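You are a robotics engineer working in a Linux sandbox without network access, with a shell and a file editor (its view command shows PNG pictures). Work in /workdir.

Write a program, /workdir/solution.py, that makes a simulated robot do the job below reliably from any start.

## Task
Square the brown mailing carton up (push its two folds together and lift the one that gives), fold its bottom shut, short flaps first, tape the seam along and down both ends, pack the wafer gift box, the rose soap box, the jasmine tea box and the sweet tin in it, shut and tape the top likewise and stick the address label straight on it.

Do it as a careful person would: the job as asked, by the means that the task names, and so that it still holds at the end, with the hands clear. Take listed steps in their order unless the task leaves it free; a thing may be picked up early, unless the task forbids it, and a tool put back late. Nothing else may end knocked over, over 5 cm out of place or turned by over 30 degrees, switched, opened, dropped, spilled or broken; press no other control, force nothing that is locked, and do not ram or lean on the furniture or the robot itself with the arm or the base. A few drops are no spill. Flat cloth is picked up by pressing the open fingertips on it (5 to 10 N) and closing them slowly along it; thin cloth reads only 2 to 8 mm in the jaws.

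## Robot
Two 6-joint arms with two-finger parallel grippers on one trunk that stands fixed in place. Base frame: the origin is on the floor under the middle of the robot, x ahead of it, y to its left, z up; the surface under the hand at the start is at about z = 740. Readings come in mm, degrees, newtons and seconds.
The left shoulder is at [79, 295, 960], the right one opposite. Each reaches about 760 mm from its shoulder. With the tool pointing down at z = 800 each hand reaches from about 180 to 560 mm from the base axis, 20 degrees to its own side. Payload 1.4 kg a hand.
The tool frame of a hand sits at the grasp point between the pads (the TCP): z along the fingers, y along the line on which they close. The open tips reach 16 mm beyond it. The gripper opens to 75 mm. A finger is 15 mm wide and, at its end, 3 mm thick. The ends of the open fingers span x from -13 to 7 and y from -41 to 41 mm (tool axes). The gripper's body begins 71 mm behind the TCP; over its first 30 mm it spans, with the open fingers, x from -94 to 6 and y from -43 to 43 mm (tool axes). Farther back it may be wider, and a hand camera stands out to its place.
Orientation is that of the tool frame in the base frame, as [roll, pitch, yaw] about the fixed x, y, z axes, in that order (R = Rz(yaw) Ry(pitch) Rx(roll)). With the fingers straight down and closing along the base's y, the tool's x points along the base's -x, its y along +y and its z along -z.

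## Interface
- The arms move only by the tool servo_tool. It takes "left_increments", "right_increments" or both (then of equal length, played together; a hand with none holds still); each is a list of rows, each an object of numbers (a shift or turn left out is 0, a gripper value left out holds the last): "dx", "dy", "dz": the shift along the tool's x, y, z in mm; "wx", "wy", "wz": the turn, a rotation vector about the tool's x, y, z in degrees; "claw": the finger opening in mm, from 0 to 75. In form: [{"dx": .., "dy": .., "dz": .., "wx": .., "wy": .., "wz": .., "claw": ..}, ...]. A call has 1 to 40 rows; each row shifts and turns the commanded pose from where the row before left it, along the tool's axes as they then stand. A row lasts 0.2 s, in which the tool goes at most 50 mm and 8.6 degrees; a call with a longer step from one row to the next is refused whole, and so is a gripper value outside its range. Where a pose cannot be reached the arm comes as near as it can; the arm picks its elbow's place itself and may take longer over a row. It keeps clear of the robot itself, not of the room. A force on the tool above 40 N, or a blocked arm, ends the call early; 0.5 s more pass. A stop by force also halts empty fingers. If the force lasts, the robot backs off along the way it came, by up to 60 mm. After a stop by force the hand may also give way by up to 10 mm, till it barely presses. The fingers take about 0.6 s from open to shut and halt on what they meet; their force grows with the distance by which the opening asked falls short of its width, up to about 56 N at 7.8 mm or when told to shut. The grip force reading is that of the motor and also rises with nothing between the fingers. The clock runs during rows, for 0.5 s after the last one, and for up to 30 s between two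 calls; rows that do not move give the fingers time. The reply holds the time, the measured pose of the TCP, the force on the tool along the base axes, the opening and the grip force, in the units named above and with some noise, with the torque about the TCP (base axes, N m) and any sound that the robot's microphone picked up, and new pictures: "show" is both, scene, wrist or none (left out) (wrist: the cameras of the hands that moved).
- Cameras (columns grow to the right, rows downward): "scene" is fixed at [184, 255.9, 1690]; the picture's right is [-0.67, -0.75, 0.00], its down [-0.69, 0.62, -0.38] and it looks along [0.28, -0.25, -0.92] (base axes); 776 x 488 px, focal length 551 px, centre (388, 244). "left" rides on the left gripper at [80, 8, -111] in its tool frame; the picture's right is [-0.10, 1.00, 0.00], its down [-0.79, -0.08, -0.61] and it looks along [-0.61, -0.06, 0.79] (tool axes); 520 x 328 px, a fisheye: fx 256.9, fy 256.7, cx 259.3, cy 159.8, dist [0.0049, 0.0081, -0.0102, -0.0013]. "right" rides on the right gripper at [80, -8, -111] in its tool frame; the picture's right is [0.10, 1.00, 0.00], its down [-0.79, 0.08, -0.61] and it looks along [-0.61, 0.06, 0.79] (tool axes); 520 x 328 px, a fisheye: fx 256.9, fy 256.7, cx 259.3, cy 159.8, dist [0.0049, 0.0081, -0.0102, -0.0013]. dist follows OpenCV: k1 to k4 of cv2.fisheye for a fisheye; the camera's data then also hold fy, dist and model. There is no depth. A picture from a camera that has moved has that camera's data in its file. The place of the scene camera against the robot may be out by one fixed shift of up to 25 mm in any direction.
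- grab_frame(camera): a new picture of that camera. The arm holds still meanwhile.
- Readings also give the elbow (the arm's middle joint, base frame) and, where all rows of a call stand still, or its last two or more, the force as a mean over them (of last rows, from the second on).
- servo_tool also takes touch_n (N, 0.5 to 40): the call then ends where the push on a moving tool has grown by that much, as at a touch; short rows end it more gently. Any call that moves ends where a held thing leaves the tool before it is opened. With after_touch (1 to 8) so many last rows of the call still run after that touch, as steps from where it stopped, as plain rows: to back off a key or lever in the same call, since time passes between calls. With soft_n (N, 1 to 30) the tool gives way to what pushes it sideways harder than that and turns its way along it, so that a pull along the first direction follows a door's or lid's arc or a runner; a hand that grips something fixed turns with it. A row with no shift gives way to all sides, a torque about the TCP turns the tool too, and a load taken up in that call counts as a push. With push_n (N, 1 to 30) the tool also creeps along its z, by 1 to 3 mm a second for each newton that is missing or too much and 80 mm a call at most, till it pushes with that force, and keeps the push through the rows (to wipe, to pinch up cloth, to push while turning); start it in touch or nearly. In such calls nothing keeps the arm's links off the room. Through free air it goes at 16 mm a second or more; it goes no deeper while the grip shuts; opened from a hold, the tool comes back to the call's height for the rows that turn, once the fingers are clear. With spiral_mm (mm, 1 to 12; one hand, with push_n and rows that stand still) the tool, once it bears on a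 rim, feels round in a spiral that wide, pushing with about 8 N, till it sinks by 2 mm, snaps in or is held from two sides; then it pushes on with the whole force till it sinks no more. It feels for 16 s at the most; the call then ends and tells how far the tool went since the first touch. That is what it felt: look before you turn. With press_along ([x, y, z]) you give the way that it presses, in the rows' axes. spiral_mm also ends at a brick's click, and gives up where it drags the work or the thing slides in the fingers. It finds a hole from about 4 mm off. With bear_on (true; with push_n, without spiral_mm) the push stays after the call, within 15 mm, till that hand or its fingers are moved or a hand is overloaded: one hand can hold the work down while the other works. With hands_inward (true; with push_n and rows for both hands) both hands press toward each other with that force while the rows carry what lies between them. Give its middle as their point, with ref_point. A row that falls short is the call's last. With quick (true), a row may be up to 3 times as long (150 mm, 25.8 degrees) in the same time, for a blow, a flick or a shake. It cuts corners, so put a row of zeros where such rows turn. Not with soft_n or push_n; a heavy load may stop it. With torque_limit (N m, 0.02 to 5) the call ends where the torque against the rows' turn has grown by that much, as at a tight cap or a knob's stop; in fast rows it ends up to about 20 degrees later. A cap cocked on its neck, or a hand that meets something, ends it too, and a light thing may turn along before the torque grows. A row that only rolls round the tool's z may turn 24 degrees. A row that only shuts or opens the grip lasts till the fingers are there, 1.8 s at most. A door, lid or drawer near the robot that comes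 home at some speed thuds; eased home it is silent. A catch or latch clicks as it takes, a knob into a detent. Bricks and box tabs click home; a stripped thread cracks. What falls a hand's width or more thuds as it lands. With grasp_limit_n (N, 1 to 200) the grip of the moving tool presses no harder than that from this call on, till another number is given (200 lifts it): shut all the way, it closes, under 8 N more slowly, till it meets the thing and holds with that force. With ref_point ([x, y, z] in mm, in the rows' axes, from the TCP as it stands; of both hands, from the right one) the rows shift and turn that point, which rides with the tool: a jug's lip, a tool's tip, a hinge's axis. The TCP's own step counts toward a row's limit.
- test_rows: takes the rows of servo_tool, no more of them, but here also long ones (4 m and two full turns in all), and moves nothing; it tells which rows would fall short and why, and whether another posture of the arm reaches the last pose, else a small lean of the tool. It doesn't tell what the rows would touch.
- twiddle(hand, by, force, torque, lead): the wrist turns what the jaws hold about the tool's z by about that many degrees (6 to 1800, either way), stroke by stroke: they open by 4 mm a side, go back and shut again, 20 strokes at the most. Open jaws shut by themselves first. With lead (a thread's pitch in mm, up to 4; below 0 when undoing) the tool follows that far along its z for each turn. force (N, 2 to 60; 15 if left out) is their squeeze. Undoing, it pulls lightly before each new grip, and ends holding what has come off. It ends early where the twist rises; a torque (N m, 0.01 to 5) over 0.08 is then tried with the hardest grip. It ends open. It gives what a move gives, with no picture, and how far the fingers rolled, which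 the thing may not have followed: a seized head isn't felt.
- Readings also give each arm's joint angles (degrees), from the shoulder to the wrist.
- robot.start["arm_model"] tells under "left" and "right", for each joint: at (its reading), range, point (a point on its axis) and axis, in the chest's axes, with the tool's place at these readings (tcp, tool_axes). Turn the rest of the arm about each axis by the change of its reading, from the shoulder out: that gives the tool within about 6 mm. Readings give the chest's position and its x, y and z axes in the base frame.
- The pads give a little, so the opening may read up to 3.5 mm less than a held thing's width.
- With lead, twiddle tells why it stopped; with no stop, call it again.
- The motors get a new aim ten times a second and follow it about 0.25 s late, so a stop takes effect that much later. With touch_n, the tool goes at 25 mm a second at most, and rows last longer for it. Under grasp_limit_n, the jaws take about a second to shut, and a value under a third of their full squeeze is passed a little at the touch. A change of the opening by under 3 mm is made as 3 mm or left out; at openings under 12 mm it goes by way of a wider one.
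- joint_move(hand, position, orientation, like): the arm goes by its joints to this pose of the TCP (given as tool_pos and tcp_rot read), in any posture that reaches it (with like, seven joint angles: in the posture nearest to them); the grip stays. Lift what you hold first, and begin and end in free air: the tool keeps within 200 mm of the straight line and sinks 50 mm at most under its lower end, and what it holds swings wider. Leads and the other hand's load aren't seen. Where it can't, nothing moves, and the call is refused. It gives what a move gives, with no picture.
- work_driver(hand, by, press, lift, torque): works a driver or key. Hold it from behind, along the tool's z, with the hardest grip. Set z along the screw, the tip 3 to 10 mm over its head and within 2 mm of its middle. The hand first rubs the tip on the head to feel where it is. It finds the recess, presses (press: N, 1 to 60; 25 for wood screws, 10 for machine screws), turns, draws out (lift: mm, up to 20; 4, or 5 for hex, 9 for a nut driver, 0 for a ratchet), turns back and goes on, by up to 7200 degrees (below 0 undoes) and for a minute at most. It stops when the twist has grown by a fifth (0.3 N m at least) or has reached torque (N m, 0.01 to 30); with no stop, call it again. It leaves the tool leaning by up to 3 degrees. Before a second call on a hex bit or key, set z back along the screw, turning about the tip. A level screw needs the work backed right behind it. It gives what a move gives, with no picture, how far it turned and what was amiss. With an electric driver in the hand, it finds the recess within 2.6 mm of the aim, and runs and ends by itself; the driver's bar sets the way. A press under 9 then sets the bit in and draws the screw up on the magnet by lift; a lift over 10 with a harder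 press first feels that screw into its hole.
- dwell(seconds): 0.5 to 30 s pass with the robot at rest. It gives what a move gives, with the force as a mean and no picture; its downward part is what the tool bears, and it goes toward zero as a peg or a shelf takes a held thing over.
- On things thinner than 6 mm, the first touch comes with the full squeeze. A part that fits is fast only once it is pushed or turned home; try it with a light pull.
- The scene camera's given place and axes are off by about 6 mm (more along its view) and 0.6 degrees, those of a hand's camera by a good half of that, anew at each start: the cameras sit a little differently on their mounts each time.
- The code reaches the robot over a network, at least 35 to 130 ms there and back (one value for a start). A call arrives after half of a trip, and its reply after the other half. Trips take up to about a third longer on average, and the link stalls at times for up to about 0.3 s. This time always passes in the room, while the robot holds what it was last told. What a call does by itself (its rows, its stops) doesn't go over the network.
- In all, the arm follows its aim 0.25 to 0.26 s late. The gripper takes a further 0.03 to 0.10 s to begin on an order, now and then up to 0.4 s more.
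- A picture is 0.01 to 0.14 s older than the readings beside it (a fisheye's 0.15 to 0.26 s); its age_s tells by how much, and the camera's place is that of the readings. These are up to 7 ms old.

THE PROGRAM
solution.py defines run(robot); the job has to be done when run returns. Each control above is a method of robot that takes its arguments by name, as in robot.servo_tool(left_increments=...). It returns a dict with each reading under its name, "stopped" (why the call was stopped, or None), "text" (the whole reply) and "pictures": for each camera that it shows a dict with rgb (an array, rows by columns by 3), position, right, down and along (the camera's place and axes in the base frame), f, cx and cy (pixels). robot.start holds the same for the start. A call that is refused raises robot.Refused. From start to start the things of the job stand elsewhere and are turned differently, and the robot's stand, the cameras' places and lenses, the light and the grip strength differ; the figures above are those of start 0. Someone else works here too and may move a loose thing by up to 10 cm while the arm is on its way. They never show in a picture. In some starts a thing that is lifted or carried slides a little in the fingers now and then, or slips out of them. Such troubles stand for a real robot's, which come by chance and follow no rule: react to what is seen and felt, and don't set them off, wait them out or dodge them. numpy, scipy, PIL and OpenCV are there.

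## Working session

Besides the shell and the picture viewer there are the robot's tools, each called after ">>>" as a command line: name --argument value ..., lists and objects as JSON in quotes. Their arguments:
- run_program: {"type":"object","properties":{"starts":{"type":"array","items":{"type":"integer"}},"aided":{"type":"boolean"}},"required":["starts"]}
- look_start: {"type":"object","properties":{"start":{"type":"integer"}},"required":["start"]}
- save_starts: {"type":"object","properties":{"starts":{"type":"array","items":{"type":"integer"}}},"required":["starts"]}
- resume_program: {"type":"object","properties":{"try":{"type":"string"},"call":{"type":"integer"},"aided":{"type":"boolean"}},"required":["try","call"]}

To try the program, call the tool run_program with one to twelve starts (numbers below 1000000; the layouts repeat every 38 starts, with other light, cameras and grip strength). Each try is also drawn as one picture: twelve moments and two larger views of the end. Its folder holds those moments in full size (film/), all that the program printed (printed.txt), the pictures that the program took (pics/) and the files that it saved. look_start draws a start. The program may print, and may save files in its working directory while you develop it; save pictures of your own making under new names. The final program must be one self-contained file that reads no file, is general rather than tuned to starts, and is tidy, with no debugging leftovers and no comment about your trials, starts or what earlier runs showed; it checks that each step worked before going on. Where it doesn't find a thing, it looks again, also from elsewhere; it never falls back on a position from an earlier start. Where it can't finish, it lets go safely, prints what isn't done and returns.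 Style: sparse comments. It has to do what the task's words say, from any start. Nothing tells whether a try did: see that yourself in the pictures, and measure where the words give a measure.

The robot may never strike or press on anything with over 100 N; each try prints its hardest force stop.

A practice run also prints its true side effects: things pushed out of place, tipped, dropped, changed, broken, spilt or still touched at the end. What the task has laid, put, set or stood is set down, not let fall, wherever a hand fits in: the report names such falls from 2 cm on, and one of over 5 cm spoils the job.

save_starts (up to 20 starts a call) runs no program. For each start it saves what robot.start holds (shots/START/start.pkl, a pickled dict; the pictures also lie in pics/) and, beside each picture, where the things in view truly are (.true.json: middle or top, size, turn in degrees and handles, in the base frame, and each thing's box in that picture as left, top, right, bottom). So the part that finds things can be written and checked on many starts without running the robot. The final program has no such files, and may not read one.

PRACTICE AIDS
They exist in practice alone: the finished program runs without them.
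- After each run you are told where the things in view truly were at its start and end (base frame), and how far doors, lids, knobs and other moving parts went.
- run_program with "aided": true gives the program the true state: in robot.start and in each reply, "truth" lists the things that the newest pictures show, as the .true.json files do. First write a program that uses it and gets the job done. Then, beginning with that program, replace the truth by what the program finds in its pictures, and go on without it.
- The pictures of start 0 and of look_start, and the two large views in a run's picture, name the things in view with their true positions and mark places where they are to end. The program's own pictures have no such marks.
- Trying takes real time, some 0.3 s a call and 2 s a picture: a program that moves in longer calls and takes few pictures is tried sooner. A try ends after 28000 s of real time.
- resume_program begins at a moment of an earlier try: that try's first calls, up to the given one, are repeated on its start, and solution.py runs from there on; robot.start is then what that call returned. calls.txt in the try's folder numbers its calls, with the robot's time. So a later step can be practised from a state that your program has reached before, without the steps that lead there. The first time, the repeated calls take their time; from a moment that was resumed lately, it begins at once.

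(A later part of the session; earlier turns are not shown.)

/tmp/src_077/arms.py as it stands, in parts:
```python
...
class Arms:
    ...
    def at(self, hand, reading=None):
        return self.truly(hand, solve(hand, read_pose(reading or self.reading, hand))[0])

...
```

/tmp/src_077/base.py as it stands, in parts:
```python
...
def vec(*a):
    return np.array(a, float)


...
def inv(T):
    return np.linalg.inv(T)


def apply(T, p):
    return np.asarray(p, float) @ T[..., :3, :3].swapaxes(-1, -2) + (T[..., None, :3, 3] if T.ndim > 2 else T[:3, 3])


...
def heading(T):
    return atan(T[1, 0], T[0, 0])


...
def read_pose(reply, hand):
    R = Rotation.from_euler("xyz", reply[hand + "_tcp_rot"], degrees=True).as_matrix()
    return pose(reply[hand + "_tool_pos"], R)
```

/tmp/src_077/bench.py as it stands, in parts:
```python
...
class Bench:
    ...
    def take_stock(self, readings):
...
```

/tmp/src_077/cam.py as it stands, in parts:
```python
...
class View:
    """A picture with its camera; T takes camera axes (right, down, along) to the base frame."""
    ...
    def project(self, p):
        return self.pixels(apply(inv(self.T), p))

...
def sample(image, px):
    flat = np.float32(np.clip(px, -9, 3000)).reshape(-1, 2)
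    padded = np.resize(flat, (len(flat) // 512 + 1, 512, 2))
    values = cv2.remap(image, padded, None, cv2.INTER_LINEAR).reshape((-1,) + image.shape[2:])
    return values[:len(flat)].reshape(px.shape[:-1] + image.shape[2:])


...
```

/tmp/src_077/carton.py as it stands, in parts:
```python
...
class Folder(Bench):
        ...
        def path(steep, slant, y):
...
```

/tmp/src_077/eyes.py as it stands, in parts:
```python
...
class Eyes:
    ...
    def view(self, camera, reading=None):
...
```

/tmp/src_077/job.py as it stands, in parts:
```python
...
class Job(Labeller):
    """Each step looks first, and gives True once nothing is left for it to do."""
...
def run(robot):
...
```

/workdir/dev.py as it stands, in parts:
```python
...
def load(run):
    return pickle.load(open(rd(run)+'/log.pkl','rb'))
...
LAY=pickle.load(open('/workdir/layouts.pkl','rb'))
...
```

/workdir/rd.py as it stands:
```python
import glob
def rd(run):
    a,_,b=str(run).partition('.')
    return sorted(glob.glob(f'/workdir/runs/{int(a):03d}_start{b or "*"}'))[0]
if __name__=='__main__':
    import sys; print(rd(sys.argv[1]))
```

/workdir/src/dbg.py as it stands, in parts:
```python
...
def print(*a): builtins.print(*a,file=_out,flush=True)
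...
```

```bash
cd /workdir
ls runs/077_start39 runs/077_start39/pics | head -30; head -12 runs/077_start39/calls.txt | cut -c1-200; cat cp.py mont.py | head -50; cat src/cam.py
```

```text
runs/077_start39:
calls.txt
film
film.png
pics
printed.txt
solution.py

runs/077_start39/pics:
000_left.json
000_left.png
000_right.json
000_right.png
000_scene.json
000_scene.png
001_left.json
001_left.png
001_right.json
001_right.png
002_left.json
002_left.png
002_right.json
002_right.png
003_left.json
003_left.png
003_right.json
003_right.png
005_left.json
005_left.png
005_right.json
1 1.6 s servo_tool
2 4.4 s servo_tool
3 8.3 s servo_tool
4 11.3 s servo_tool
5 11.5 s grab_frame
6 29.4 s servo_tool
7 30.2 s servo_tool
8 30.9 s servo_tool
9 31.7 s joint_move
10 32.6 s joint_move
11 35.0 s servo_tool
12 37.7 s servo_tool
# cp.py RUN cols scale call:cam[:x0,y0,x1,y1] ... pictures by CALL number (nearest at or after)
import sys,pickle,cv2
from mont import mont
from rd import rd
ims=[];N=[];logs={}
run=sys.argv[1]; box=None
for a in sys.argv[4:]:
    if ':' not in a: run=a; continue
    if run not in logs: logs[run]=pickle.load(open(rd(run)+'/log.pkl','rb'))
    L=logs[run]; n,cam,*b=a.split(':'); n=int(n); cam=dict(s='scene',l='left',r='right')[cam[0]]
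    if b: box=[int(x) for x in b[0].split(',')] if b[0] else None
    while not(L[n] and cam in (L[n].get('pictures') or {})): n+=1
    i=L[n]['pictures'][cam]['rgb'][...,::-1].copy()
    if box: i=i[box[1]:box[3],box[0]:box[2]]
    ims.append(i.copy()); N.append('%s %d%s'%(run,n,cam[0]))
m=mont(ims,int(sys.argv[2]),float(sys.argv[3]),N); print(m.shape); cv2.imwrite('v/a.png',m)
import sys,cv2,numpy as np
def mont(files,cols,scale=1.0,labels=None):
    ims=[cv2.imread(f) if isinstance(f,str) else f for f in files]
    h=max(i.shape[0] for i in ims); w=max(i.shape[1] for i in ims)
    out=[]
    for k,i in enumerate(ims):
        c=np.zeros((h,w,3),np.uint8); c[:i.shape[0],:i.shape[1]]=i
        c=cv2.resize(c,None,fx=scale,fy=scale,interpolation=cv2.INTER_AREA if scale<1 else cv2.INTER_CUBIC)
        if labels: cv2.putText(c,str(labels[k]),(4,16),0,0.5,(0,255,255),1)
        out.append(c)
    while len(out)%cols: out.append(np.zeros_like(out[0]))
    return np.vstack([np.hstack(out[i:i+cols]) for i in range(0,len(out),cols)])
if __name__=='__main__':
    o,cols,scale=sys.argv[1],int(sys.argv[2]),float(sys.argv[3])
    fs=sys.argv[4:]
    cv2.imwrite(o,mont(fs,cols,scale,[f.split('/')[-1][:-4] if 'shots' not in f else f.split('/')[1] for f in fs]))


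# ---------------------------------------------------------------- pictures

# Hue and its tolerance in degrees, range of saturation, range of brightness.
COLOURS = {"card": (31, 11, 0.27, 0.85, 0.1, 2), "tape": (33, 15, 0.22, 2, 0.12, 2),
           "table": (112, 36, 0.1, 0.5, 0.12, 2), "red": (6, 12, 0.28, 2, 0.15, 2),
           "yellow": (55, 11, 0.45, 2, 0.15, 2), "pink": (-20, 30, 0.09, 0.5, 0.2, 2),
           "teal": (170, 22, 0.14, 2, 0.1, 2), "white": (0, 999, -1, 0.14, 0.66, 2),
           "paper": (32, 24, 0.04, 0.2, 0.64, 2), "grey": (0, 999, -1, 0.17, -1, 0.5),
           "dark": (0, 999, -1, 2, -1, 0.33), "black": (0, 999, -1, 2, -1, 0.25),
           "shiny red": (9, 15, 0.27, 2, 0.15, 2), "steel": (0, 999, -1, 0.11, 0.25, 2)}
GLOSSY = ("yellow", "pink", "teal")


class View:
    """A picture with its camera; T takes camera axes (right, down, along) to the base frame."""

    def __init__(self, pic, gain=1.0):
        self.rgb = np.float32(pic["rgb"] * (gain / 255))
        u, _, vt = np.linalg.svd(np.column_stack([pic["right"], pic["down"], pic["along"]]))
        self.T = self.given = pose(pic["position"], u @ vt)
        self.f = vec(pic["f"], pic.get("fy", pic["f"]))
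        self.c = vec(pic["cx"], pic["cy"])
        self.k = np.array(pic["dist"], float) if pic.get("model") == "fisheye" else None
        self.h, self.w = self.rgb.shape[:2]
        self.hsv = cv2.cvtColor(cv2.GaussianBlur(self.rgb, (0, 0), 0.7), cv2.COLOR_RGB2HSV)
        self.clear = np.ones((self.h, self.w), np.float32)
        if self.k is not None:
            self.clear[norm(np.indices((self.w, self.h)).T - self.c) > 272] = 0
        self.maps = {}

    def bent(self, t):
        k, t2 = self.k, t * t
        return t * (1 + t2 * (k[0] + t2 * (k[1] + t2 * (k[2] + t2 * k[3]))))

    def pixels(self, c):
        if self.k is None:
            return c[..., :2] / np.maximum(c[..., 2:], 1e-3) * self.f + self.c
        r = np.maximum(np.hypot(c[..., 0], c[..., 1]), 1e-9)
        t = np.arctan2(r, c[..., 2])
        d = self.bent(np.minimum(t, 1.3)) + np.maximum(t - 1.3, 0)
        return c[..., :2] * (d / r)[..., None] * self.f + self.c

    def project(self, p):
        return self.pixels(apply(inv(self.T), p))

    def rays(self, px):
        n = (np.asarray(px, float) - self.c) / self.f
        if self.k is None:
            return unit(np.concatenate([n, np.ones(n.shape[:-1] + (1,))], -1))
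        grid = np.linspace(0, 1.35, 400)
        t = np.interp(norm(n), self.bent(grid), grid)[..., None]
        return np.concatenate([unit(n) * np.sin(t), np.cos(t)], -1)

    def likeness(self, colour):
        """Glare on a glossy thing counts for its colour where the two hang together, and elsewhere not against it."""
        if colour not in self.maps:
            hue, spread, s_low, s_high, v_low, v_high = COLOURS[colour]
            h, s, v = np.moveaxis(self.hsv, -1, 0)
            paled = np.maximum(v / 0.6 * (colour in GLOSSY), 1)
            inside = [(spread - np.abs(wrap(h - hue))) / 6, (s * paled - s_low) / 0.06, (s_high - s) / 0.06,
                      (v - v_low) / 0.06, (v_high - v) / 0.06]
            like = np.clip(np.min(inside, 0) + 0.5, 0, 1)
            if colour in GLOSSY:
                glare = (v > 0.62) & ((s < 0.17 * v * v) | (inside[0] > 0) & (s < s_low + 0.03))
                patches = ndimage.label(glare | (like > 0.5))[0].ravel()
                tinted = np.bincount(patches, like.ravel() > 0.7) > 0.12 * np.bincount(patches)
                like = np.maximum(like, glare * np.where(tinted[patches].reshape(v.shape), 1, 0.34 * (v > 0.8)))
            self.maps[colour] = np.float32(like)
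        return self.maps[colour]

    def silhouette(self, hulls):
        mask = np.zeros((self.h, self.w), np.float32)
        for points in hulls:
            cv2.fillConvexPoly(mask, cv2.convexHull(np.int32(np.clip(self.project(points), -3000, 3000))), 1)
        return mask

    def hide_part(self, part):
        rays = self.rays(np.indices((self.w // 4, self.h // 4)).T * 4 + 1.5) @ self.T[:3, :3].T
        self.clear *= cv2.resize(np.float32(np.isinf(part.hit(self.T[:3, 3], rays))), (self.w, self.h))

    def hide_balls(self, middles, radii):
        for p, r in zip(apply(inv(self.T), middles), radii):
            if p[2] > 0.3 * norm(p):
                at = np.clip(self.pixels(p), -3000, 3000)
                cv2.circle(self.clear, (int(at[0]), int(at[1])), int(self.f[0] * (r + 5) / max(p[2], r)), 0, -1)

    def evidence(self, colour, points):
        """From 1 where the points show the colour to -0.5 where they do not; 0 where they are hidden."""
        px = self.project(points)
        return (1.5 * sample(self.likeness(colour), px) - 0.5) * sample(self.clear, px)


def sample(image, px):
    flat = np.float32(np.clip(px, -9, 3000)).reshape(-1, 2)
    padded = np.resize(flat, (len(flat) // 512 + 1, 512, 2))
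    values = cv2.remap(image, padded, None, cv2.INTER_LINEAR).reshape((-1,) + image.shape[2:])
    return values[:len(flat)].reshape(px.shape[:-1] + image.shape[2:])


class Prism:
    """A convex part of a thing: an outline in its own x-y plane, drawn out along z."""

    def __init__(self, outline, low, high, colour, rings=(0, 1), uprights=True, only=None):
        outline, n = np.array(outline, float), len(outline)
        ring = [np.c_[outline, np.full(n, z)] for z in (low, high)]
        sides = unit(np.cross(np.roll(ring[0], -1, 0) - ring[0], UP))
        self.colour, self.corners = colour, np.vstack(ring)
        self.normals = np.vstack([sides, -UP, UP])
        self.offsets = np.r_[(sides * ring[0]).sum(1), -low, high]
        edges = [(ring[k][i], ring[k][(i + 1) % n], (i, n + k)) for k in rings for i in only or range(n)]
        edges += [(ring[0][i], ring[1][i], ((i - 1) % n, i)) for i in range(n * uprights)]
        points = [(a + (b - a) * (i + 0.5) / count, unit(b - a), faces) for a, b, faces in edges
                  for count in [int(norm(b - a) / 8 + 0.3)] for i in range(count)]
        self.points, self.tangents, self.faces = (np.array([p[k] for p in points]) for k in range(3))

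    def hit(self, origin, rays):
        """How far the rays, in the part's own axes, go before they enter it."""
        rate, room = rays @ self.normals.T, self.offsets - self.normals @ origin
        t = room / np.where(np.abs(rate) < 1e-9, 1e-9, rate)
        enter, leave = np.where(rate < 0, t, 0).max(-1), np.where(rate >= 0, t, 1e9).min(-1)
        return np.where(enter < leave, enter, np.inf)


def slab(low, high, colour, **edges):
    (a, b, c), (x, y, z) = low, high
    return Prism([(a, b), (x, b), (x, y), (a, y)], c, z, colour, **edges)


def drum(middle, radius, low, high, colour, **edges):
    turn = np.linspace(0, 360, int(radius * 0.6) + 3, endpoint=False)
    return Prism(np.c_[cos(turn), sin(turn)] * radius + middle[:2], low, high, colour, **edges)


def visible_edges(view, parts, poses, others=()):
    """Points on the edges that the view shows: part, point and tangent in its axes, ray, way out, on the outline."""
    to_camera, found = inv(view.T) @ poses, []
    for i, (part, T) in enumerate(zip(parts, to_camera)):
        if len(part.points):
            front = (part.normals @ inv(T)[:3, 3] > part.offsets)[part.faces].sum(1)
            sharp = part.normals[part.faces].prod(1).sum(1) < 0.5
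            k = (front == 1) | (front == 2) & sharp
            p = apply(T, part.points[k])
            out = unit(np.cross(part.tangents[k] @ T[:3, :3].T, p))
            out *= np.where(out @ apply(T, part.corners.mean(0)) > 0, -1, 1)[:, None]
            found.append((np.full(k.sum(), i), part.points[k], part.tangents[k], p, out, front[k] == 1))
    index, points, tangents, p, out, outline = map(np.concatenate, zip(*found))
    beside, keep = unit(unit(p) + out * 1.5 / view.f[0]), p[:, 2] > 0.3 * norm(p)
    colours = np.array([part.colour for part in parts])[index]
    for i, (part, T) in enumerate([*zip(parts, poses), *others]):
        C = inv(T) @ view.T
        depth = np.where(index == i, np.inf, part.hit(C[:3, 3], beside @ C[:3, :3].T))
        keep &= depth > norm(p) + 8
        outline &= np.isinf(depth) | (colours != part.colour)
    return [a[keep] for a in (index, points, tangents, unit(p), out, outline, colours)]


def find_edges(view, parts, poses, reach, others=()):
    """Looks for the model's edges within reach pixels: by colour from afar, by contrast from near."""
    index, points, tangents, rays, out, outline, colours = visible_edges(view, parts, poses, others)
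    step = 0.5 if reach < 4 else 1.0
    s = np.arange(-reach - 3, reach + 3.01, step)
    px = view.pixels(rays[:, None] + out[:, None] * s[:, None] / view.f[0])
    like = np.zeros(px.shape[:2])
    for colour in set(colours):
        like[colours == colour] = sample(view.likeness(colour), px[colours == colour])
    k = int(3 / step)
    clear = ndimage.minimum_filter1d(sample(view.clear, px), 2 * k + 1)[:, k:-k] > 0.9
    s, rows = s[k:-k], np.arange(len(px))
    if reach < 4:
        rgb = sum(sample(view.rgb, view.pixels(rays[:, None] + (out[:, None] * np.r_[s[0] - 1, s[0] - 0.5, s, s[-1] + 0.5, s[-1] + 1][:, None]
                                                                + np.cross(rays, out)[:, None] * a) / view.f[0])) for a in (-1.5, 0, 1.5)) / 3
        change = rgb[:, 4:] - rgb[:, :-4]
        strength = norm(change - 0.6 * change.mean(-1, keepdims=True)) / (rgb.mean((1, 2))[:, None] + 0.1) * 8
        score = strength * clear * (like[:, 1:1 - 2 * k] > 0.3) * (1 - 0.5 * (s / reach) ** 2)
    else:
        smooth = ndimage.uniform_filter1d(like, 3)
        strength = smooth[:, 1:-5] - smooth[:, 5:-1]
        score = strength * clear * outline[:, None] * (1 - 0.35 * np.abs(s / reach))
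    peak = np.clip(score.argmax(1), 1, len(s) - 2)
    peak = np.clip(peak - 1 + np.stack([strength[rows, peak + d] for d in (-1, 0, 1)]).argmax(0), 1, len(s) - 2)
    a, b, c = (strength[rows, peak + d] for d in (-1, 0, 1))
    offset = s[peak] + step * np.clip((a - c) / np.minimum(2 * (a - 2 * b + c), -1e-6), -1, 1)
    good = (score.max(1) > 0.45) & (b >= np.maximum(a, c))
    seen = unit(rays + out * offset[:, None] / view.f[0])
    expected = int((clear[:, len(s) // 2] & (outline | good)).sum())
    return (index[good], points[good], tangents[good], seen[good] * view.f[0]), expected


def edge_errors(edges, to_camera):
    index, points, tangents, seen = edges
    T = to_camera[index]
    p = np.einsum("nij,nj->ni", T[:, :3, :3], points) + T[:, :3, 3]
    return (unit(np.cross(np.einsum("nij,nj->ni", T[:, :3, :3], tangents), p)) * seen).sum(1)


def softened(errors, scale):
    return np.sign(errors) * np.sqrt(np.log1p((errors / scale) ** 2))


def fit(views, parts, place, start, leeway, reaches=(14, 8, 5, 3, 2), cameras=None, others=()):
    """Varies the numbers that place the parts, and perhaps the cameras, till the edges lie on those in the pictures.
    Gives the numbers, the count of edge points that agree, and their share of those that should show."""
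    start, leeway = vec(*start), vec(*leeway)
    u = np.zeros(len(start))
    cameras = cameras or (lambda x: [v.T for v in views])

    def errors(u):
        x = start + u * leeway
        poses = place(x)
        return np.concatenate([edge_errors(e, inv(T) @ poses) for e, T in zip(edges, cameras(x))])

    for reach in reaches:
        poses = place(start + u * leeway)
        edges, expected = zip(*[find_edges(v, parts, poses, reach, others) for v in views])
        u = least_squares(lambda u: np.r_[softened(errors(u), 0.2 + reach / 4), 2 * u], u, max_nfev=4).x
        for v, T in zip(views, cameras(start + u * leeway)):
            v.T = T
    agree = int((np.abs(errors(u)) < max(1.3, reaches[-1] / 2)).sum())
    fit.last = edges, errors(u)
    return start + u * leeway, agree, agree / max(sum(expected), 1)
```

```bash
cd /workdir && P=runs/077_start39/pics; ls $P | grep png | sed -n 1,22p | tr '\n' ' '; python3 mont.py v/a.png 3 0.7 $P/000_scene.png $P/001_left.png $P/001_right.png $P/002_left.png $P/002_right.png $P/003_right.png; cat $P/001_left.json
```

```text
000_left.png 000_right.png 000_scene.png 001_left.png 001_right.png 002_left.png 002_right.png 003_left.png 003_right.png 005_left.png 005_right.png 006_scene.png 013_left.png 013_right.png 015_left.png 015_right.png 016_left.png 016_right.png 018_left.png 018_right.png 019_scene.png 023_scene.png {"position": [192.7, 170.2, 1064.2], "right": [0.2565, 0.9665, -0.0031], "down": [0.7662, -0.2014, 0.6102], "along": [0.5891, -0.1588, -0.7923], "f": 256.9, "cx": 259.3, "cy": 159.8, "fy": 256.7, "dist": [0.0049, 0.0081, -0.0102, -0.0013], "model": "fisheye", "age_s": 0.234}
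```

View /workdir/v/a.png

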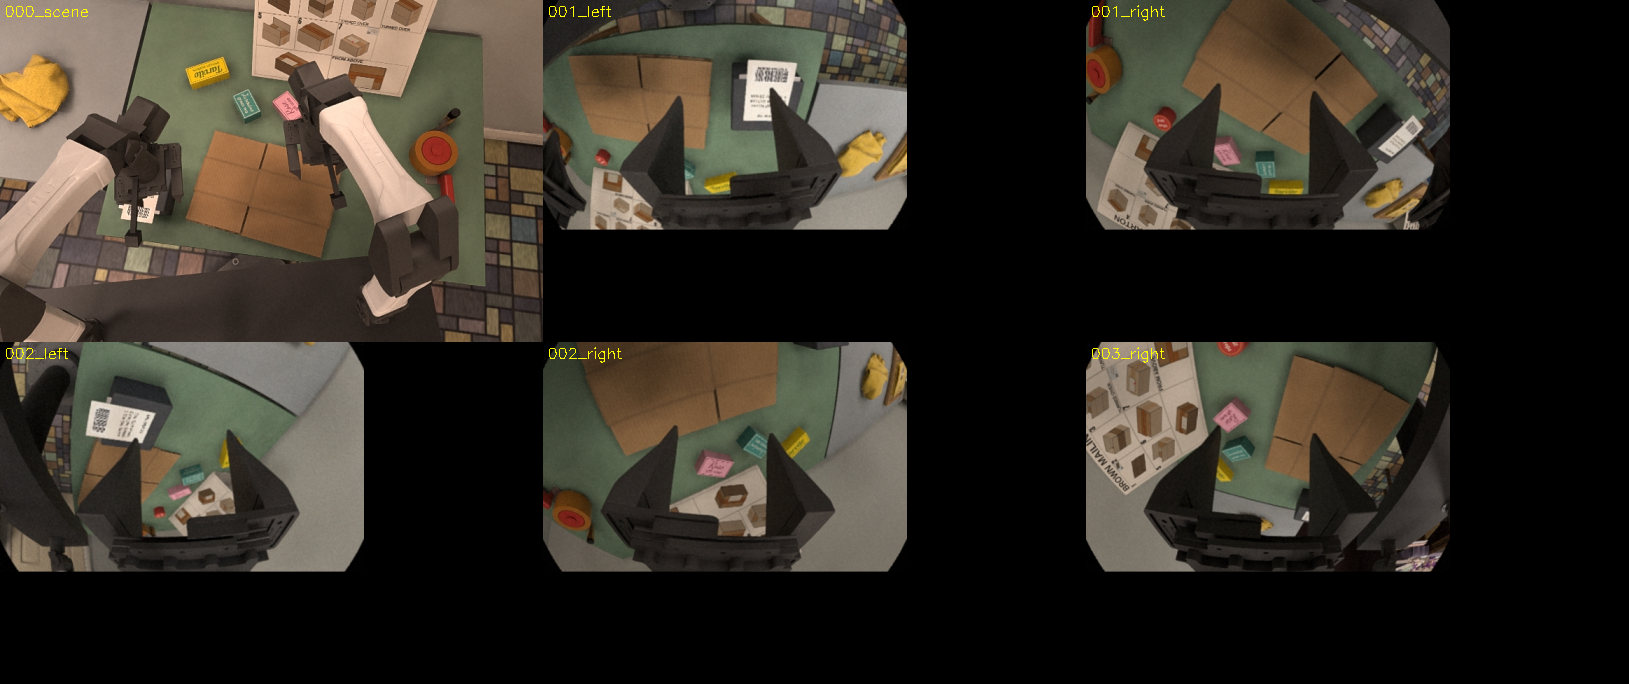

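>>> save_starts --starts '[38,39,40,41,42,43,44,46,47,57,100,101,102,103,104,105,106,107,108,109]'

```text
shots/38: start.pkl, pics/000_scene.true.json, pics/000_right.true.json, pics/000_left.true.json
shots/39: start.pkl, pics/000_scene.true.json, pics/000_right.true.json, pics/000_left.true.json
shots/40: start.pkl, pics/000_scene.true.json, pics/000_right.true.json, pics/000_left.true.json
shots/41: start.pkl, pics/000_scene.true.json, pics/000_right.true.json, pics/000_left.true.json
shots/42: start.pkl, pics/000_scene.true.json, pics/000_right.true.json, pics/000_left.true.json
shots/43: start.pkl, pics/000_scene.true.json, pics/000_right.true.json, pics/000_left.true.json
shots/44: start.pkl, pics/000_scene.true.json, pics/000_right.true.json, pics/000_left.true.json
shots/46: start.pkl, pics/000_scene.true.json, pics/000_right.true.json, pics/000_left.true.json
shots/47: start.pkl, pics/000_scene.true.json, pics/000_right.true.json, pics/000_left.true.json
shots/57: start.pkl, pics/000_scene.true.json, pics/000_right.true.json, pics/000_left.true.json
shots/100: start.pkl, pics/000_scene.true.json, pics/000_right.true.json, pics/000_left.true.json
shots/101: start.pkl, pics/000_scene.true.json, pics/000_right.true.json, pics/000_left.true.json
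shots/102: start.pkl, pics/000_scene.true.json, pics/000_right.true.json, pics/000_left.true.json
shots/103: start.pkl, pics/000_scene.true.json, pics/000_right.true.json, pics/000_left.true.json
shots/104: start.pkl, pics/000_scene.true.json, pics/000_right.true.json, pics/000_left.true.json
shots/105: start.pkl, pics/000_scene.true.json, pics/000_right.true.json, pics/000_left.true.json
shots/106: start.pkl, pics/000_scene.true.json, pics/000_right.true.json, pics/000_left.true.json
shots/107: start.pkl, pics/000_scene.true.json, pics/000_right.true.json, pics/000_left.true.json
shots/108: start.pkl, pics/000_scene.true.json, pics/000_right.true.json, pics/000_left.true.json
shots/109: start.pkl, pics/000_scene.true.json, pics/000_right.true.json, pics/000_left.true.json
```

```bash
cd /workdir && cat >> dev.py <<'EOF'
def clean_pics(run):
    """[(number, camera, picture dict)] of a run without log"""
    out=[]
    for f in sorted(glob.glob(rd(run)+'/pics/*.json'),key=lambda f:int(os.path.basename(f).split('_')[0])):
        if 'true' in f: continue
        n,c=os.path.basename(f)[:-5].split('_'); out.append((int(n),c,f))
    return out
def read_pic(f): return dict(json.load(open(f)),rgb=cv2.imread(f[:-4]+'png')[...,::-1].copy())
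def clean_survey(run):
    s=int(run.split('.')[1]); st=pickle.load(open(f'/workdir/shots/{s}/start.pkl','rb')); Q=[p for p in clean_pics(run) if p[0]]
    mount={h:inv(read_pose(st,h))@View(st['pictures'][h]).T for h in HANDS}; R=[]
    for k in range(4):
        r=dict(st,pictures={})
        for h in HANDS:
            p=r['pictures'][h]=read_pic([q for q in Q if q[1]==h][k][2]); T=View(p).T@inv(mount[h])
            r[h+'_tool_pos']=T[:3,3]; r[h+'_tcp_rot']=Rotation.from_matrix(T[:3,:3]).as_euler('xyz',degrees=True)
        R.append(r)
    R[-1]['pictures']['scene']=read_pic([q for q in Q if q[1]=='scene'][0][2])
    class F: start=st
    j=Job(F); j.arms.reading=R[-1]
    return j,R
EOF
cat > /tmp/e.py <<'EOF'
exec(open('dev.py').read())
j,R=clean_survey('77.39')
j.take_stock(R)
print({c:np.round(g*100) for c,g in j.eyes.gain.items()})
print({n:(np.int_(T[:2,3]),int(heading(T))) for n,T in LAY[1].items() if n!='table'})
EOF
OMP_NUM_THREADS=1 python3 - < /tmp/e.py; ls shots | wc -l
```

```text
   flat carton [(77, 0.72, 34, 0), (72, 0.54, 31, 0)] [ 726 -457] 61 []
   flat carton [(217, 0.39, 115, 0), (240, 0.31, 115, 0), (230, 0.3, 115, 0)] [ 791 -502] 21 []
   feeder [(19, 0.75, 22, 0), (17, 0.6, 27, 0)] [-132  748] 54 []
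   leaflet [(10, 0.01, 36, 0), (8, 0.0, 17, 0), (6, 0.0, 46, 0)] [ 719 -126] -26 []
   gun [(119, 0.25, 31, 0), (117, 0.24, 40, 0), (70, 0.29, 33, 0)] [ 376 -487] -24 []
   wafer gift box [(48, 0.24, 26, 0), (47, 0.22, 26, 0), (44, 0.22, 24, 0)] [838 658] 5 []
   rose soap box [(35, 0.0, -4, 0), (43, 0.0, -13, 0), (41, 0.0, 0, 0)] [ 759 -116] -79 []
   jasmine tea box [(57, 0.28, 81, 0), (57, 0.26, 85, 0), (53, 0.25, 88, 0)] [729 -16] 32 []
   sweet tin [(60, 0.29, 41, 0), (27, 0.43, 25, 0), (29, 0.41, 37, 0)] [ 483 -308] 0 []
{'scene': array([92., 88., 73.]), 'left': array([141., 138., 123.]), 'right': array([161., 180., 199.])}
{'wafer gift box': (array([701,  30]), 104), 'rose soap box': (array([ 573, -183]), 32), 'jasmine tea box': (array([590, -70]), -159), 'sweet tin': (array([ 511, -354]), 105), 'flat carton': (array([381, -28]), -21), 'feeder': (array([378, 193]), -14), 'gun': (array([ 367, -546]), -6), 'leaflet': (array([ 730, -321]), -14)}
58
```

>>> save_starts --starts '[110,111,112,113,114,115,116,117,118,119,120,121,122,123,124,125,126,127,128,129]'

```text
shots/110: start.pkl, pics/000_scene.true.json, pics/000_right.true.json, pics/000_left.true.json
shots/111: start.pkl, pics/000_scene.true.json, pics/000_right.true.json, pics/000_left.true.json
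shots/112: start.pkl, pics/000_scene.true.json, pics/000_right.true.json, pics/000_left.true.json
shots/113: start.pkl, pics/000_scene.true.json, pics/000_right.true.json, pics/000_left.true.json
shots/114: start.pkl, pics/000_scene.true.json, pics/000_right.true.json, pics/000_left.true.json
shots/115: start.pkl, pics/000_scene.true.json, pics/000_right.true.json, pics/000_left.true.json
shots/116: start.pkl, pics/000_scene.true.json, pics/000_right.true.json, pics/000_left.true.json
shots/117: start.pkl, pics/000_scene.true.json, pics/000_right.true.json, pics/000_left.true.json
shots/118: start.pkl, pics/000_scene.true.json, pics/000_right.true.json, pics/000_left.true.json
shots/119: start.pkl, pics/000_scene.true.json, pics/000_right.true.json, pics/000_left.true.json
shots/120: start.pkl, pics/000_scene.true.json, pics/000_right.true.json, pics/000_left.true.json
shots/121: start.pkl, pics/000_scene.true.json, pics/000_right.true.json, pics/000_left.true.json
shots/122: start.pkl, pics/000_scene.true.json, pics/000_right.true.json, pics/000_left.true.json
shots/123: start.pkl, pics/000_scene.true.json, pics/000_right.true.json, pics/000_left.true.json
shots/124: start.pkl, pics/000_scene.true.json, pics/000_right.true.json, pics/000_left.true.json
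shots/125: start.pkl, pics/000_scene.true.json, pics/000_right.true.json, pics/000_left.true.json
shots/126: start.pkl, pics/000_scene.true.json, pics/000_right.true.json, pics/000_left.true.json
shots/127: start.pkl, pics/000_scene.true.json, pics/000_right.true.json, pics/000_left.true.json
shots/128: start.pkl, pics/000_scene.true.json, pics/000_right.true.json, pics/000_left.true.json
shots/129: start.pkl, pics/000_scene.true.json, pics/000_right.true.json, pics/000_left.true.json
```

>>> save_starts --starts '[130,131,132,133,134,135,136,137,138,139,140,141,142,143,144,145,146,147,148,149]'

```text
shots/130: start.pkl, pics/000_scene.true.json, pics/000_right.true.json, pics/000_left.true.json
shots/131: start.pkl, pics/000_scene.true.json, pics/000_right.true.json, pics/000_left.true.json
shots/132: start.pkl, pics/000_scene.true.json, pics/000_right.true.json, pics/000_left.true.json
shots/133: start.pkl, pics/000_scene.true.json, pics/000_right.true.json, pics/000_left.true.json
shots/134: start.pkl, pics/000_scene.true.json, pics/000_right.true.json, pics/000_left.true.json
shots/135: start.pkl, pics/000_scene.true.json, pics/000_right.true.json, pics/000_left.true.json
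shots/136: start.pkl, pics/000_scene.true.json, pics/000_right.true.json, pics/000_left.true.json
shots/137: start.pkl, pics/000_scene.true.json, pics/000_right.true.json, pics/000_left.true.json
shots/138: start.pkl, pics/000_scene.true.json, pics/000_right.true.json, pics/000_left.true.json
shots/139: start.pkl, pics/000_scene.true.json, pics/000_right.true.json, pics/000_left.true.json
shots/140: start.pkl, pics/000_scene.true.json, pics/000_right.true.json, pics/000_left.true.json
shots/141: start.pkl, pics/000_scene.true.json, pics/000_right.true.json, pics/000_left.true.json
shots/142: start.pkl, pics/000_scene.true.json, pics/000_right.true.json, pics/000_left.true.json
shots/143: start.pkl, pics/000_scene.true.json, pics/000_right.true.json, pics/000_left.true.json
shots/144: start.pkl, pics/000_scene.true.json, pics/000_right.true.json, pics/000_left.true.json
shots/145: start.pkl, pics/000_scene.true.json, pics/000_right.true.json, pics/000_left.true.json
shots/146: start.pkl, pics/000_scene.true.json, pics/000_right.true.json, pics/000_left.true.json
shots/147: start.pkl, pics/000_scene.true.json, pics/000_right.true.json, pics/000_left.true.json
shots/148: start.pkl, pics/000_scene.true.json, pics/000_right.true.json, pics/000_left.true.json
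shots/149: start.pkl, pics/000_scene.true.json, pics/000_right.true.json, pics/000_left.true.json
```

>>> save_starts --starts '[150,151,152,153,154,155,156,157,158,159,160,161,162,163,164,165,166,167,168,169]'

```text
shots/150: start.pkl, pics/000_scene.true.json, pics/000_right.true.json, pics/000_left.true.json
shots/151: start.pkl, pics/000_scene.true.json, pics/000_right.true.json, pics/000_left.true.json
shots/152: start.pkl, pics/000_scene.true.json, pics/000_right.true.json, pics/000_left.true.json
shots/153: start.pkl, pics/000_scene.true.json, pics/000_right.true.json, pics/000_left.true.json
shots/154: start.pkl, pics/000_scene.true.json, pics/000_right.true.json, pics/000_left.true.json
shots/155: start.pkl, pics/000_scene.true.json, pics/000_right.true.json, pics/000_left.true.json
shots/156: start.pkl, pics/000_scene.true.json, pics/000_right.true.json, pics/000_left.true.json
shots/157: start.pkl, pics/000_scene.true.json, pics/000_right.true.json, pics/000_left.true.json
shots/158: start.pkl, pics/000_scene.true.json, pics/000_right.true.json, pics/000_left.true.json
shots/159: start.pkl, pics/000_scene.true.json, pics/000_right.true.json, pics/000_left.true.json
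shots/160: start.pkl, pics/000_scene.true.json, pics/000_right.true.json, pics/000_left.true.json
shots/161: start.pkl, pics/000_scene.true.json, pics/000_right.true.json, pics/000_left.true.json
shots/162: start.pkl, pics/000_scene.true.json, pics/000_right.true.json, pics/000_left.true.json
shots/163: start.pkl, pics/000_scene.true.json, pics/000_right.true.json, pics/000_left.true.json
shots/164: start.pkl, pics/000_scene.true.json, pics/000_right.true.json, pics/000_left.true.json
shots/165: start.pkl, pics/000_scene.true.json, pics/000_right.true.json, pics/000_left.true.json
shots/166: start.pkl, pics/000_scene.true.json, pics/000_right.true.json, pics/000_left.true.json
shots/167: start.pkl, pics/000_scene.true.json, pics/000_right.true.json, pics/000_left.true.json
shots/168: start.pkl, pics/000_scene.true.json, pics/000_right.true.json, pics/000_left.true.json
shots/169: start.pkl, pics/000_scene.true.json, pics/000_right.true.json, pics/000_left.true.json
```

>>> save_starts --starts '[170,171,172,173,174,175,176,177,178,179,180,181,182,183,184,185,186,187,188,189]'

```text
shots/170: start.pkl, pics/000_scene.true.json, pics/000_right.true.json, pics/000_left.true.json
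shots/171: start.pkl, pics/000_scene.true.json, pics/000_right.true.json, pics/000_left.true.json
shots/172: start.pkl, pics/000_scene.true.json, pics/000_right.true.json, pics/000_left.true.json
shots/173: start.pkl, pics/000_scene.true.json, pics/000_right.true.json, pics/000_left.true.json
shots/174: start.pkl, pics/000_scene.true.json, pics/000_right.true.json, pics/000_left.true.json
shots/175: start.pkl, pics/000_scene.true.json, pics/000_right.true.json, pics/000_left.true.json
shots/176: start.pkl, pics/000_scene.true.json, pics/000_right.true.json, pics/000_left.true.json
shots/177: start.pkl, pics/000_scene.true.json, pics/000_right.true.json, pics/000_left.true.json
shots/178: start.pkl, pics/000_scene.true.json, pics/000_right.true.json, pics/000_left.true.json
shots/179: start.pkl, pics/000_scene.true.json, pics/000_right.true.json, pics/000_left.true.json
shots/180: start.pkl, pics/000_scene.true.json, pics/000_right.true.json, pics/000_left.true.json
shots/181: start.pkl, pics/000_scene.true.json, pics/000_right.true.json, pics/000_left.true.json
shots/182: start.pkl, pics/000_scene.true.json, pics/000_right.true.json, pics/000_left.true.json
shots/183: start.pkl, pics/000_scene.true.json, pics/000_right.true.json, pics/000_left.true.json
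shots/184: start.pkl, pics/000_scene.true.json, pics/000_right.true.json, pics/000_left.true.json
shots/185: start.pkl, pics/000_scene.true.json, pics/000_right.true.json, pics/000_left.true.json
shots/186: start.pkl, pics/000_scene.true.json, pics/000_right.true.json, pics/000_left.true.json
shots/187: start.pkl, pics/000_scene.true.json, pics/000_right.true.json, pics/000_left.true.json
shots/188: start.pkl, pics/000_scene.true.json, pics/000_right.true.json, pics/000_left.true.json
shots/189: start.pkl, pics/000_scene.true.json, pics/000_right.true.json, pics/000_left.true.json
```

```bash
cd /workdir && sed -n 125,175p src/shapes.py; cat > /tmp/e.py <<'EOF'
exec(open('dev.py').read())
S=sorted(int(s) for s in os.listdir('shots')); out={}
for s in S:
    st=pickle.load(open(f'shots/{s}/start.pkl','rb'))
    class F: start=st
    j=Job(F); L=LAY[s%38]
    pts=apply(L['flat carton'],list(product(range(-100,101,20),range(-230,81,20),[10])))
    for c in('scene',*HANDS):
        v=j.eyes.view(c); px=v.project(pts); k=sample(v.clear,px)>.9
        card=np.median(sample(v.rgb,px)[k],0) if k.sum()>30 else np.full(3,np.nan)
        if c=='scene': own=vec(*product(range(0,121,10),range(-200,201,20),[850]))
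        else: own=apply(j.arms.at(c),list(product((-30,-40),(-44,44),range(-50,-24,2))))
        px=v.project(own); k=(px>0).all(1)&(px<(v.w-1,v.h-1)).all(1)
        out[s,c]=card,np.median(sample(v.rgb,px)[k],0),k.sum(),np.median(v.rgb[v.clear==0],0)
pickle.dump(out,open('/tmp/cast.pkl','wb'))
np.set_printoptions(precision=2)
for c in('scene',*HANDS):
    A=np.array([out[s,c][0] for s in S]); k=~np.isnan(A[:,0]); la=np.log(A[:,[0,2]]/A[:,[1]])-np.log(vec(.72,.396)/.564)
    print(c,'card chroma pct',np.percentile(la[k],(0,5,50,95,100),axis=0).T,'G',np.percentile(A[k,1],(0,5,50,95,100)))
    for i in(1,3):
        B=np.array([out[s,c][i] for s in S]); lb=np.log(B[:,[0,2]]/B[:,[1]])
        print('   own',i,'resid',np.nanpercentile((lb-la)[k],(0,5,50,95,100),axis=0).T.ravel(),'G',np.nanpercentile(B[:,1],(0,50,100)),min(out[s,c][2] for s in S))
    o=np.argsort(np.nan_to_num(la[:,0]-la[:,1])); print('  cool',np.array(S)[o[:6]],'warm',np.array(S)[o[::-1][:8]]); o=np.argsort(np.nan_to_num(A[:,1],nan=.45)); print('  dark',np.array(S)[o[:6]],'bright',np.array(S)[o[::-1][:6]])
EOF
OMP_NUM_THREADS=1 python3 - < /tmp/e.py
```

```text
LIES = {"gun": list(gun_lies()), **{name: list(good_lies(*size)) for name, size in GOODS.items()}}
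SHAPES = {
    "flat carton": Shape([slab((-127, -255, 9), (127, -45, 12.9), "card", **TOP_ONLY),
                          slab((-122, -150, 0), (122, 0, BOARD), "card", **TOP_ONLY),
                          slab((-127, -105, 0), (127, 105, 4.5), "card", **TOP_ONLY)],
                         lambda a: np.array([pose(), pose((0, 105, 3.5), rx(-2)), pose()]), yaws=(-75, 75)),
    "feeder": Shape([slab((-83.5, -38.5, 75), (31.5, 38.5, 76), "white", **TOP_ONLY),
                     slab((-51, -59, 0), (58, 59, 74.3), "grey")], doubt=3000),
    "leaflet": leaflet_shape(),
    **{name: lies[0] for name, lies in LIES.items()}}


def finger_shape():
    """Straight stretches of the open fingers' outline as the hand's own camera sees it."""
    plates = [Prism(outline, -0.1, 0, "black", uprights=False, only=(0,)) for outline in (
        [(-35.5, 0), (-54.6, -30), (0, -30)], [(64.9, -42), (52.3, -12), (38, -42)], [(48.6, -2), (45.8, 14), (38, -2)])]
    poses = np.array([pose((0, 41.5, 0), rx(90))] + [pose((0, 0, 0), rz(90) @ rx(90))] * 2)
    return plates * 2, np.vstack([poses, np.diag([1, -1, 1, 1]) @ poses])
scene card chroma pct [[-0.09 -0.05  0.02  0.07  0.16]
 [-0.15 -0.09 -0.03  0.05  0.08]] G [0.3  0.34 0.43 0.57 0.61]
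   own 1 resid [-0.    0.01  0.03  0.05  0.06 -0.09 -0.03  0.    0.03  0.04] G [0.07 0.16 0.38] 5
   own 3 resid [-0.04  0.01  0.03  0.06  0.1  -0.13 -0.06 -0.01  0.02  0.04] G [0.11 0.19 0.41] 5
  cool [155 158 130 100  35 102] warm [ 39 182  33  18 181 172 186  19]
  dark [186 148 106  46 178 159] bright [142   6 108 105  15 170]
left card chroma pct [[-0.14 -0.06 -0.01  0.05  0.08]
 [-0.14 -0.09 -0.02  0.05  0.08]] G [0.31 0.38 0.51 0.63 0.74]
   own 1 resid [-0.06 -0.03  0.02  0.11  0.18 -0.2  -0.15 -0.1  -0.06 -0.03] G [0.07 0.15 0.22] 52
   own 3 resid [-0.01  0.02  0.05  0.1   0.17 -0.14 -0.09 -0.06 -0.01  0.  ] G [0.1  0.18 0.3 ] 52
  cool [185  12 130  21  35 111] warm [  2 181 184 167 169 116 173  32]
  dark [164 153  39 186 148 151] bright [105 102 100 128  30  18]
right card chroma pct [[-0.12 -0.07 -0.    0.06  0.14]
 [-0.15 -0.1  -0.03  0.05  0.18]] G [0.3  0.41 0.52 0.7  0.75]
   own 1 resid [-0.02  0.02  0.07  0.1   0.12 -0.18 -0.16 -0.12 -0.07 -0.04] G [0.07 0.14 0.24] 52
   own 3 resid [-0.    0.03  0.06  0.09  0.13 -0.15 -0.1  -0.06 -0.02 -0.01] G [0.11 0.18 0.3 ] 52
  cool [ 21   1 146 175 100 130] warm [140 169  20  43 132  40 180  39]
  dark [ 39 148 165 123  20 106] bright [104  29 142 105  25 149]
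```

```bash
cd /workdir && cat src/pack.py; cat src/arms.py
```

```text
# ---------------------------------------------------------------- packing

# Side (left, right), and how far along the seam the good and the fingers are from the carton's middle.
SLOTS = {"wafer gift box": (1, 50, 43), "rose soap box": (-1, 64, 48),
         "jasmine tea box": (1, 58, 46), "sweet tin": (-1, 48, 48)}


class Packer(Taper):
    """Puts the goods into the open carton with the right hand, whose wrist only fits in along the far wall."""

    def packing_grip(self, name, yaw):
        """The hand only fits into the carton with its camera's side raised."""
        _, middle, fingers = SLOTS[name]
        return pose(R=rz(yaw)) @ tips((middle - fingers, 0, GOODS[name][2] - 15), down(0, -fingers / 2.05))

    def packing_eases(self, name, T):
        return self.grip_ease(name, RIGHT, T[..., None, :, :] @ self.packing_grip(name, LIES[name][0].turns))

    def good_cost(self, name, T):
        """How badly a good lies here for being taken straight into the carton."""
        return worry(self.packing_eases(name, T).max(-1))

    def way_in(self, name):
        """From above the carton's middle, where the flaps leave most room, down to the good's place."""
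        def path(tilt):
            side, y, _ = SLOTS[name]
            x, y, z, roll = vec((tilt, y - 20, 205, tilt), (tilt, y - 17, 150, 0.7 * tilt), (5, y - 10, 100, 4),
                                (24, y - 5, 72, 17), (36, y, 54, 20), (36, y, 17, 22)).T
            return self.eyes.places["carton"] @ pose(np.c_[x, side * y, z], ry(-roll)) @ self.packing_grip(name, -90 * side)

        return choose(map(path, (8, 14, 20)), lambda way: self.arms.ease(RIGHT, way, ("carton",)), "reach into the carton")

    def inside(self, name):
        """Whether a patch of the good's colour shows in the carton, from afar or else from above either end."""
        points = apply(self.eyes.places["carton"], np.mgrid[-70:71:5, -100:101:5, 35:36].T[0])
        for slot in (None, *list(SLOTS)[:2]):
            if slot:
                self.arms.travel(RIGHT, self.way_in(slot)[0], claw=75, rest=1)
            shown = self.eyes.view(RIGHT if slot else "scene").evidence(GOODS[name][3], points)
            print('   inside', name, slot, ndimage.uniform_filter(shown, 5, mode="constant").max())
            if ndimage.uniform_filter(shown, 5, mode="constant").max() > 0.65:
                return True
        self.park(RIGHT)
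        return False

    def pack(self, name):
        arms = self.arms
        self.look_round()
        if name not in self.eyes.places:
            self.carton()
            if self.inside(name):
                return True
            self.look(name)
        self.bring(name, lambda T: self.good_cost(name, T))
        self.turn(heading(self.packing_spot()))
        path, eases = self.way_in(name), self.packing_eases(name, self.eyes.places[name])
        if eases.max() < -4 or not self.pick(name, RIGHT, self.packing_grip(name, LIES[name][0].turns[eases.argmax()])):
            return False
        arms.travel(RIGHT, path[0])
        with suppress(Trouble):
            arms.go(RIGHT, path[1:-1], speed=90)
            arms.go(RIGHT, path[-1], speed=60, rest=1)
        print('   at', (inv(self.eyes.places["carton"]) @ arms.at(RIGHT))[:3, 3], 'for', (inv(self.eyes.places["carton"]) @ path[-1])[:3, 3])
        pic('scene', RIGHT)
        height = arms.at(RIGHT)[2, 3]
        if height < path[-1, 2, 3] + 48:
            arms.load[RIGHT] = None
            arms.grip(RIGHT, GOODS[name][1] + 7)
        arms.go(RIGHT, [T for T in path[:0:-1] if T[2, 3] > height + 5] + [path[0]], speed=120)
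        if arms.load[RIGHT]:
            raise Trouble("the %s does not go in" % name)


# ---------------------------------------------------------------- moving

class Arms:
    """Turns poses into servo rows, and keeps track of what each hand was told and holds."""

    def __init__(self, robot, room):
        self.robot, self.room, self.reading = robot, room, robot.start
        self.flaws = dict.fromkeys(HANDS, (pose(), np.zeros(6)))
        self.aim = {h: self.at(h) for h in HANDS}
        self.sent = {h: read_pose(self.reading, h) for h in HANDS}
        self.load, self.shut = dict.fromkeys(HANDS), dict.fromkeys(HANDS, False)

    def zero_errors(self, hand, q):
        return self.flaws[hand][1] + wind_up(hand, q, -0.9 * UP, (-40, 0, -120))

    def truly(self, hand, motors):
        return self.flaws[hand][0] @ chain(hand, motors + self.zero_errors(hand, motors))[0]

    def motors(self, hand, T):
        """The motor angles that truly give these poses, and the degrees that they have to spare."""
        q, spare = solve(hand, inv(self.flaws[hand][0]) @ T)
        q = q - self.zero_errors(hand, q)
        return q, np.minimum(spare, np.minimum(q - Q_LOW, Q_HIGH - q).min(-1))

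    def at(self, hand, reading=None):
        return self.truly(hand, solve(hand, read_pose(reading or self.reading, hand))[0])

    def opening(self, hand):
        return self.reading[hand + "_opening"]

    def force(self, hand):
        return vec(*(self.reading.get(hand + "_mean force") or self.reading[hand + "_contact_force"]))

    def balls(self, hand, q=None, opening=None):
        on_tool = hand_balls(hand, self.opening(hand) if opening is None else opening)
        if self.load[hand]:
            on_tool = np.vstack([on_tool, self.load[hand]["balls"]])
        return arm_balls(hand, solve(hand, self.at(hand))[0] if q is None else q, on_tool)

    def ease(self, hand, poses, skip=(), opening=None, other=True):
        """How comfortably a hand takes a path, or each of many: spare degrees, or half the spare millimetres."""
        poses = np.array(poses, ndmin=3)
        paths = poses.reshape(-1, *poses.shape[-3:])
        motors, spare = self.motors(hand, paths)
        spare = spare.min(-1)
        able = spare > -6
        if able.any():
            balls = self.balls(hand, solve(hand, paths[able])[0], opening)
            other_shoulder = vec((85, -310 * SIDE[hand], 1030)), vec(92)
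            gap = np.min([self.room.gap(*balls, skip), balls_gap(balls, other_shoulder), own_gap(balls)], 0)
            if other:
                as_read = self.balls(hand, motors[able], opening)
                gap = np.min([gap, self.room.gap(*as_read, self.room.solids.keys() - {"robot"}) + 2,
                              balls_gap(balls, self.balls(OTHER[hand])) - 10], 0)
            spare[able] = np.minimum(spare[able], gap.min(-1) / 2)
        return spare.reshape(poses.shape[:-3])[()]

    def ease_both(self, paths, skip=(), opening=None):
        between = balls_gap(*(self.balls(h, solve(h, paths[h])[0], opening) for h in HANDS)).min()
        return min((between - 10) / 2, *(self.ease(h, paths[h], skip, opening, other=False) for h in HANDS))

    def command(self, hand, T):
        q = self.motors(hand, T)[0]
        if self.load[hand]:
            q = q + wind_up(hand, q, UP * self.load[hand]["weight"], self.load[hand]["middle"])
        return chain(hand, np.clip(q, Q_LOW, Q_HIGH))[0]

    def move(self, paths, speed=200, claw=None, rest=0, turn=40, **options):
        """Leads the hands together through their waypoints, at speed mm and turn degrees a second."""
        paths = {h: np.reshape(p, (-1, 4, 4)) for h, p in paths.items()}
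        track = {h: [self.sent[h]] for h in paths}
        for k in range(max(map(len, paths.values()))):
            goal = {h: self.command(h, p[min(k, len(p) - 1)]) for h, p in paths.items()}
            steps = [np.divide(apart(track[h][-1], goal[h]), (speed * 0.2, turn * 0.2)) for h in paths]
            n = max(1, int(np.ceil(np.max(steps))))
            for h in paths:
                track[h] += list(blend(track[h][-1], goal[h], np.arange(1, n + 1) / n))
        for h in paths:
            track[h] += track[h][-1:] * rest
            self.aim[h] = paths[h][-1]
        claw = claw if isinstance(claw, dict) else dict.fromkeys(paths, claw)
        for first in range(0, len(track[h]) - 1, 40):
            self.send({h: t[first:first + 41] for h, t in track.items()}, claw, options)

    def send(self, track, claw, options):
        rows = {}
        if not any(self.shut[h] for h in track):
            options = {"grasp_limit_n": 200, **options}
        for h, poses in track.items():
            steps = inv(np.array(poses[:-1])) @ np.array(poses[1:])
            values = np.hstack([steps[:, :3, 3], rotvec(steps[:, :3, :3])]).tolist()
            grip = {} if claw.get(h) is None else {"claw": float(claw[h])}
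            self.shut[h] = grip["claw"] == 0 if grip else self.shut[h]
            rows[h + "_increments"] = [dict(zip(("dx", "dy", "dz", "wx", "wy", "wz"), v), **grip) for v in values]
        self.reading = reply = self.robot.servo_tool(**rows, **options)
        self.sent.update({h: poses[-1] for h, poses in track.items()})
        cut_short = reply["stopped"] or "out of reach" in reply["text"] and "a pose was out of reach"
        if cut_short:
            for h in HANDS:
                self.sent[h], self.aim[h] = read_pose(reply, h), self.at(h)
        for h, load in self.load.items():
            if load and (self.opening(h) < load["width"] - 12 or "(%s hand): the held thing left" % h in reply["text"]):
                self.load[h] = None
                raise Trouble("the %s slipped out of the fingers" % load["name"])
        if cut_short:
            raise Trouble(cut_short)

    def go(self, hand, path, **options):
        self.move({hand: path}, **options)

    def grip(self, hand, opening, **options):
        self.go(hand, self.aim[hand], claw=opening, **options)
        return self.opening(hand)

    def settle(self, hand, T, within=1.5):
        """Goes to a pose and works off what friction leaves of the way."""
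        self.go(hand, T, speed=100, rest=1)
        for _ in range(2):
            miss = T[:3, 3] - self.at(hand)[:3, 3]
            if norm(miss) > within:
                self.go(hand, shifted(self.aim[hand], np.clip(miss, -8, 8)), rest=1)

    def travel(self, hand, T, claw=None, rest=0):
        """Goes to a pose by a way that keeps clear of everything."""
        start, goal = solve(hand, self.aim[hand])[0], solve(hand, T)[0]
        if self.motors(hand, T)[1] < -4:
            raise Trouble("the %s hand cannot reach its place" % hand)
        other = self.balls(OTHER[hand])
        opening = max(self.opening(hand), claw or 0)

        def gap(q):
            balls = self.balls(hand, q, opening)
            return np.min([self.room.gap(*balls, [HOLLOW]), balls_gap(balls, other) - 10, own_gap(balls) + 10], 0)

        way = find_route(start, goal, gap, 22) or find_route(start, goal, gap, 7)
        if way is None:
            raise Trouble("there is no clear way for the %s hand" % hand)
        fine = chain(hand, np.vstack([np.linspace(a, b, int(np.abs(a - b).max() * 2) + 2)
                                      for a, b in zip(way, way[1:])]))[0]
        steps = inv(fine[:-1]) @ fine[1:]
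        pace = (36, 7) if self.load[hand] else (44, 7.6)
        rows = np.cumsum(np.maximum(norm(steps[:, :3, 3]) / pace[0], norm(rotvec(steps[:, :3, :3])) / pace[1]))
        marks = np.searchsorted(rows, np.linspace(0, rows[-1], int(rows[-1]) + 2)[1:-1])
        self.go(hand, [*fine[marks + 1], T], speed=248, turn=42.5, claw=claw, rest=rest)
        read = read_pose(self.reading, hand)
        if not self.load[hand] and np.any(np.greater(apart(read, self.sent[hand]), (12, 5))):
            self.sent[hand] = read
            self.go(hand, T, rest=rest)

    def jump(self, hand, T):
        """Goes by the joints, which also makes the commanded pose certain again."""
        C = self.command(hand, T)
        with suppress(self.robot.Refused):
            angles = Rotation.from_matrix(C[:3, :3]).as_euler("xyz", degrees=True)
            self.reading = self.robot.joint_move(hand=hand, position=C[:3, 3].tolist(), orientation=angles.tolist())
            self.sent[hand], self.aim[hand] = C, T
            if self.reading["stopped"]:
                self.sent[hand], self.aim[hand] = read_pose(self.reading, hand), self.at(hand)


def worry(ease, enough=6):
    """A cost that grows as the ease falls short."""
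    return np.where(ease > -4, (np.maximum(enough - ease, 0) / 5) ** 2, np.inf)


def choose(options, rate, what, enough=6):
    """The first option that rates well enough, or else the best one that will just do."""
    rated = []
    for option in options:
        rated.append((rate(option), option))
        if rated[-1][0] >= enough:
            break
    score, option = max(rated, key=lambda pair: pair[0], default=(-99, None))
    if score < -4:
        raise Trouble("no room or reach to " + what)
    return option
```

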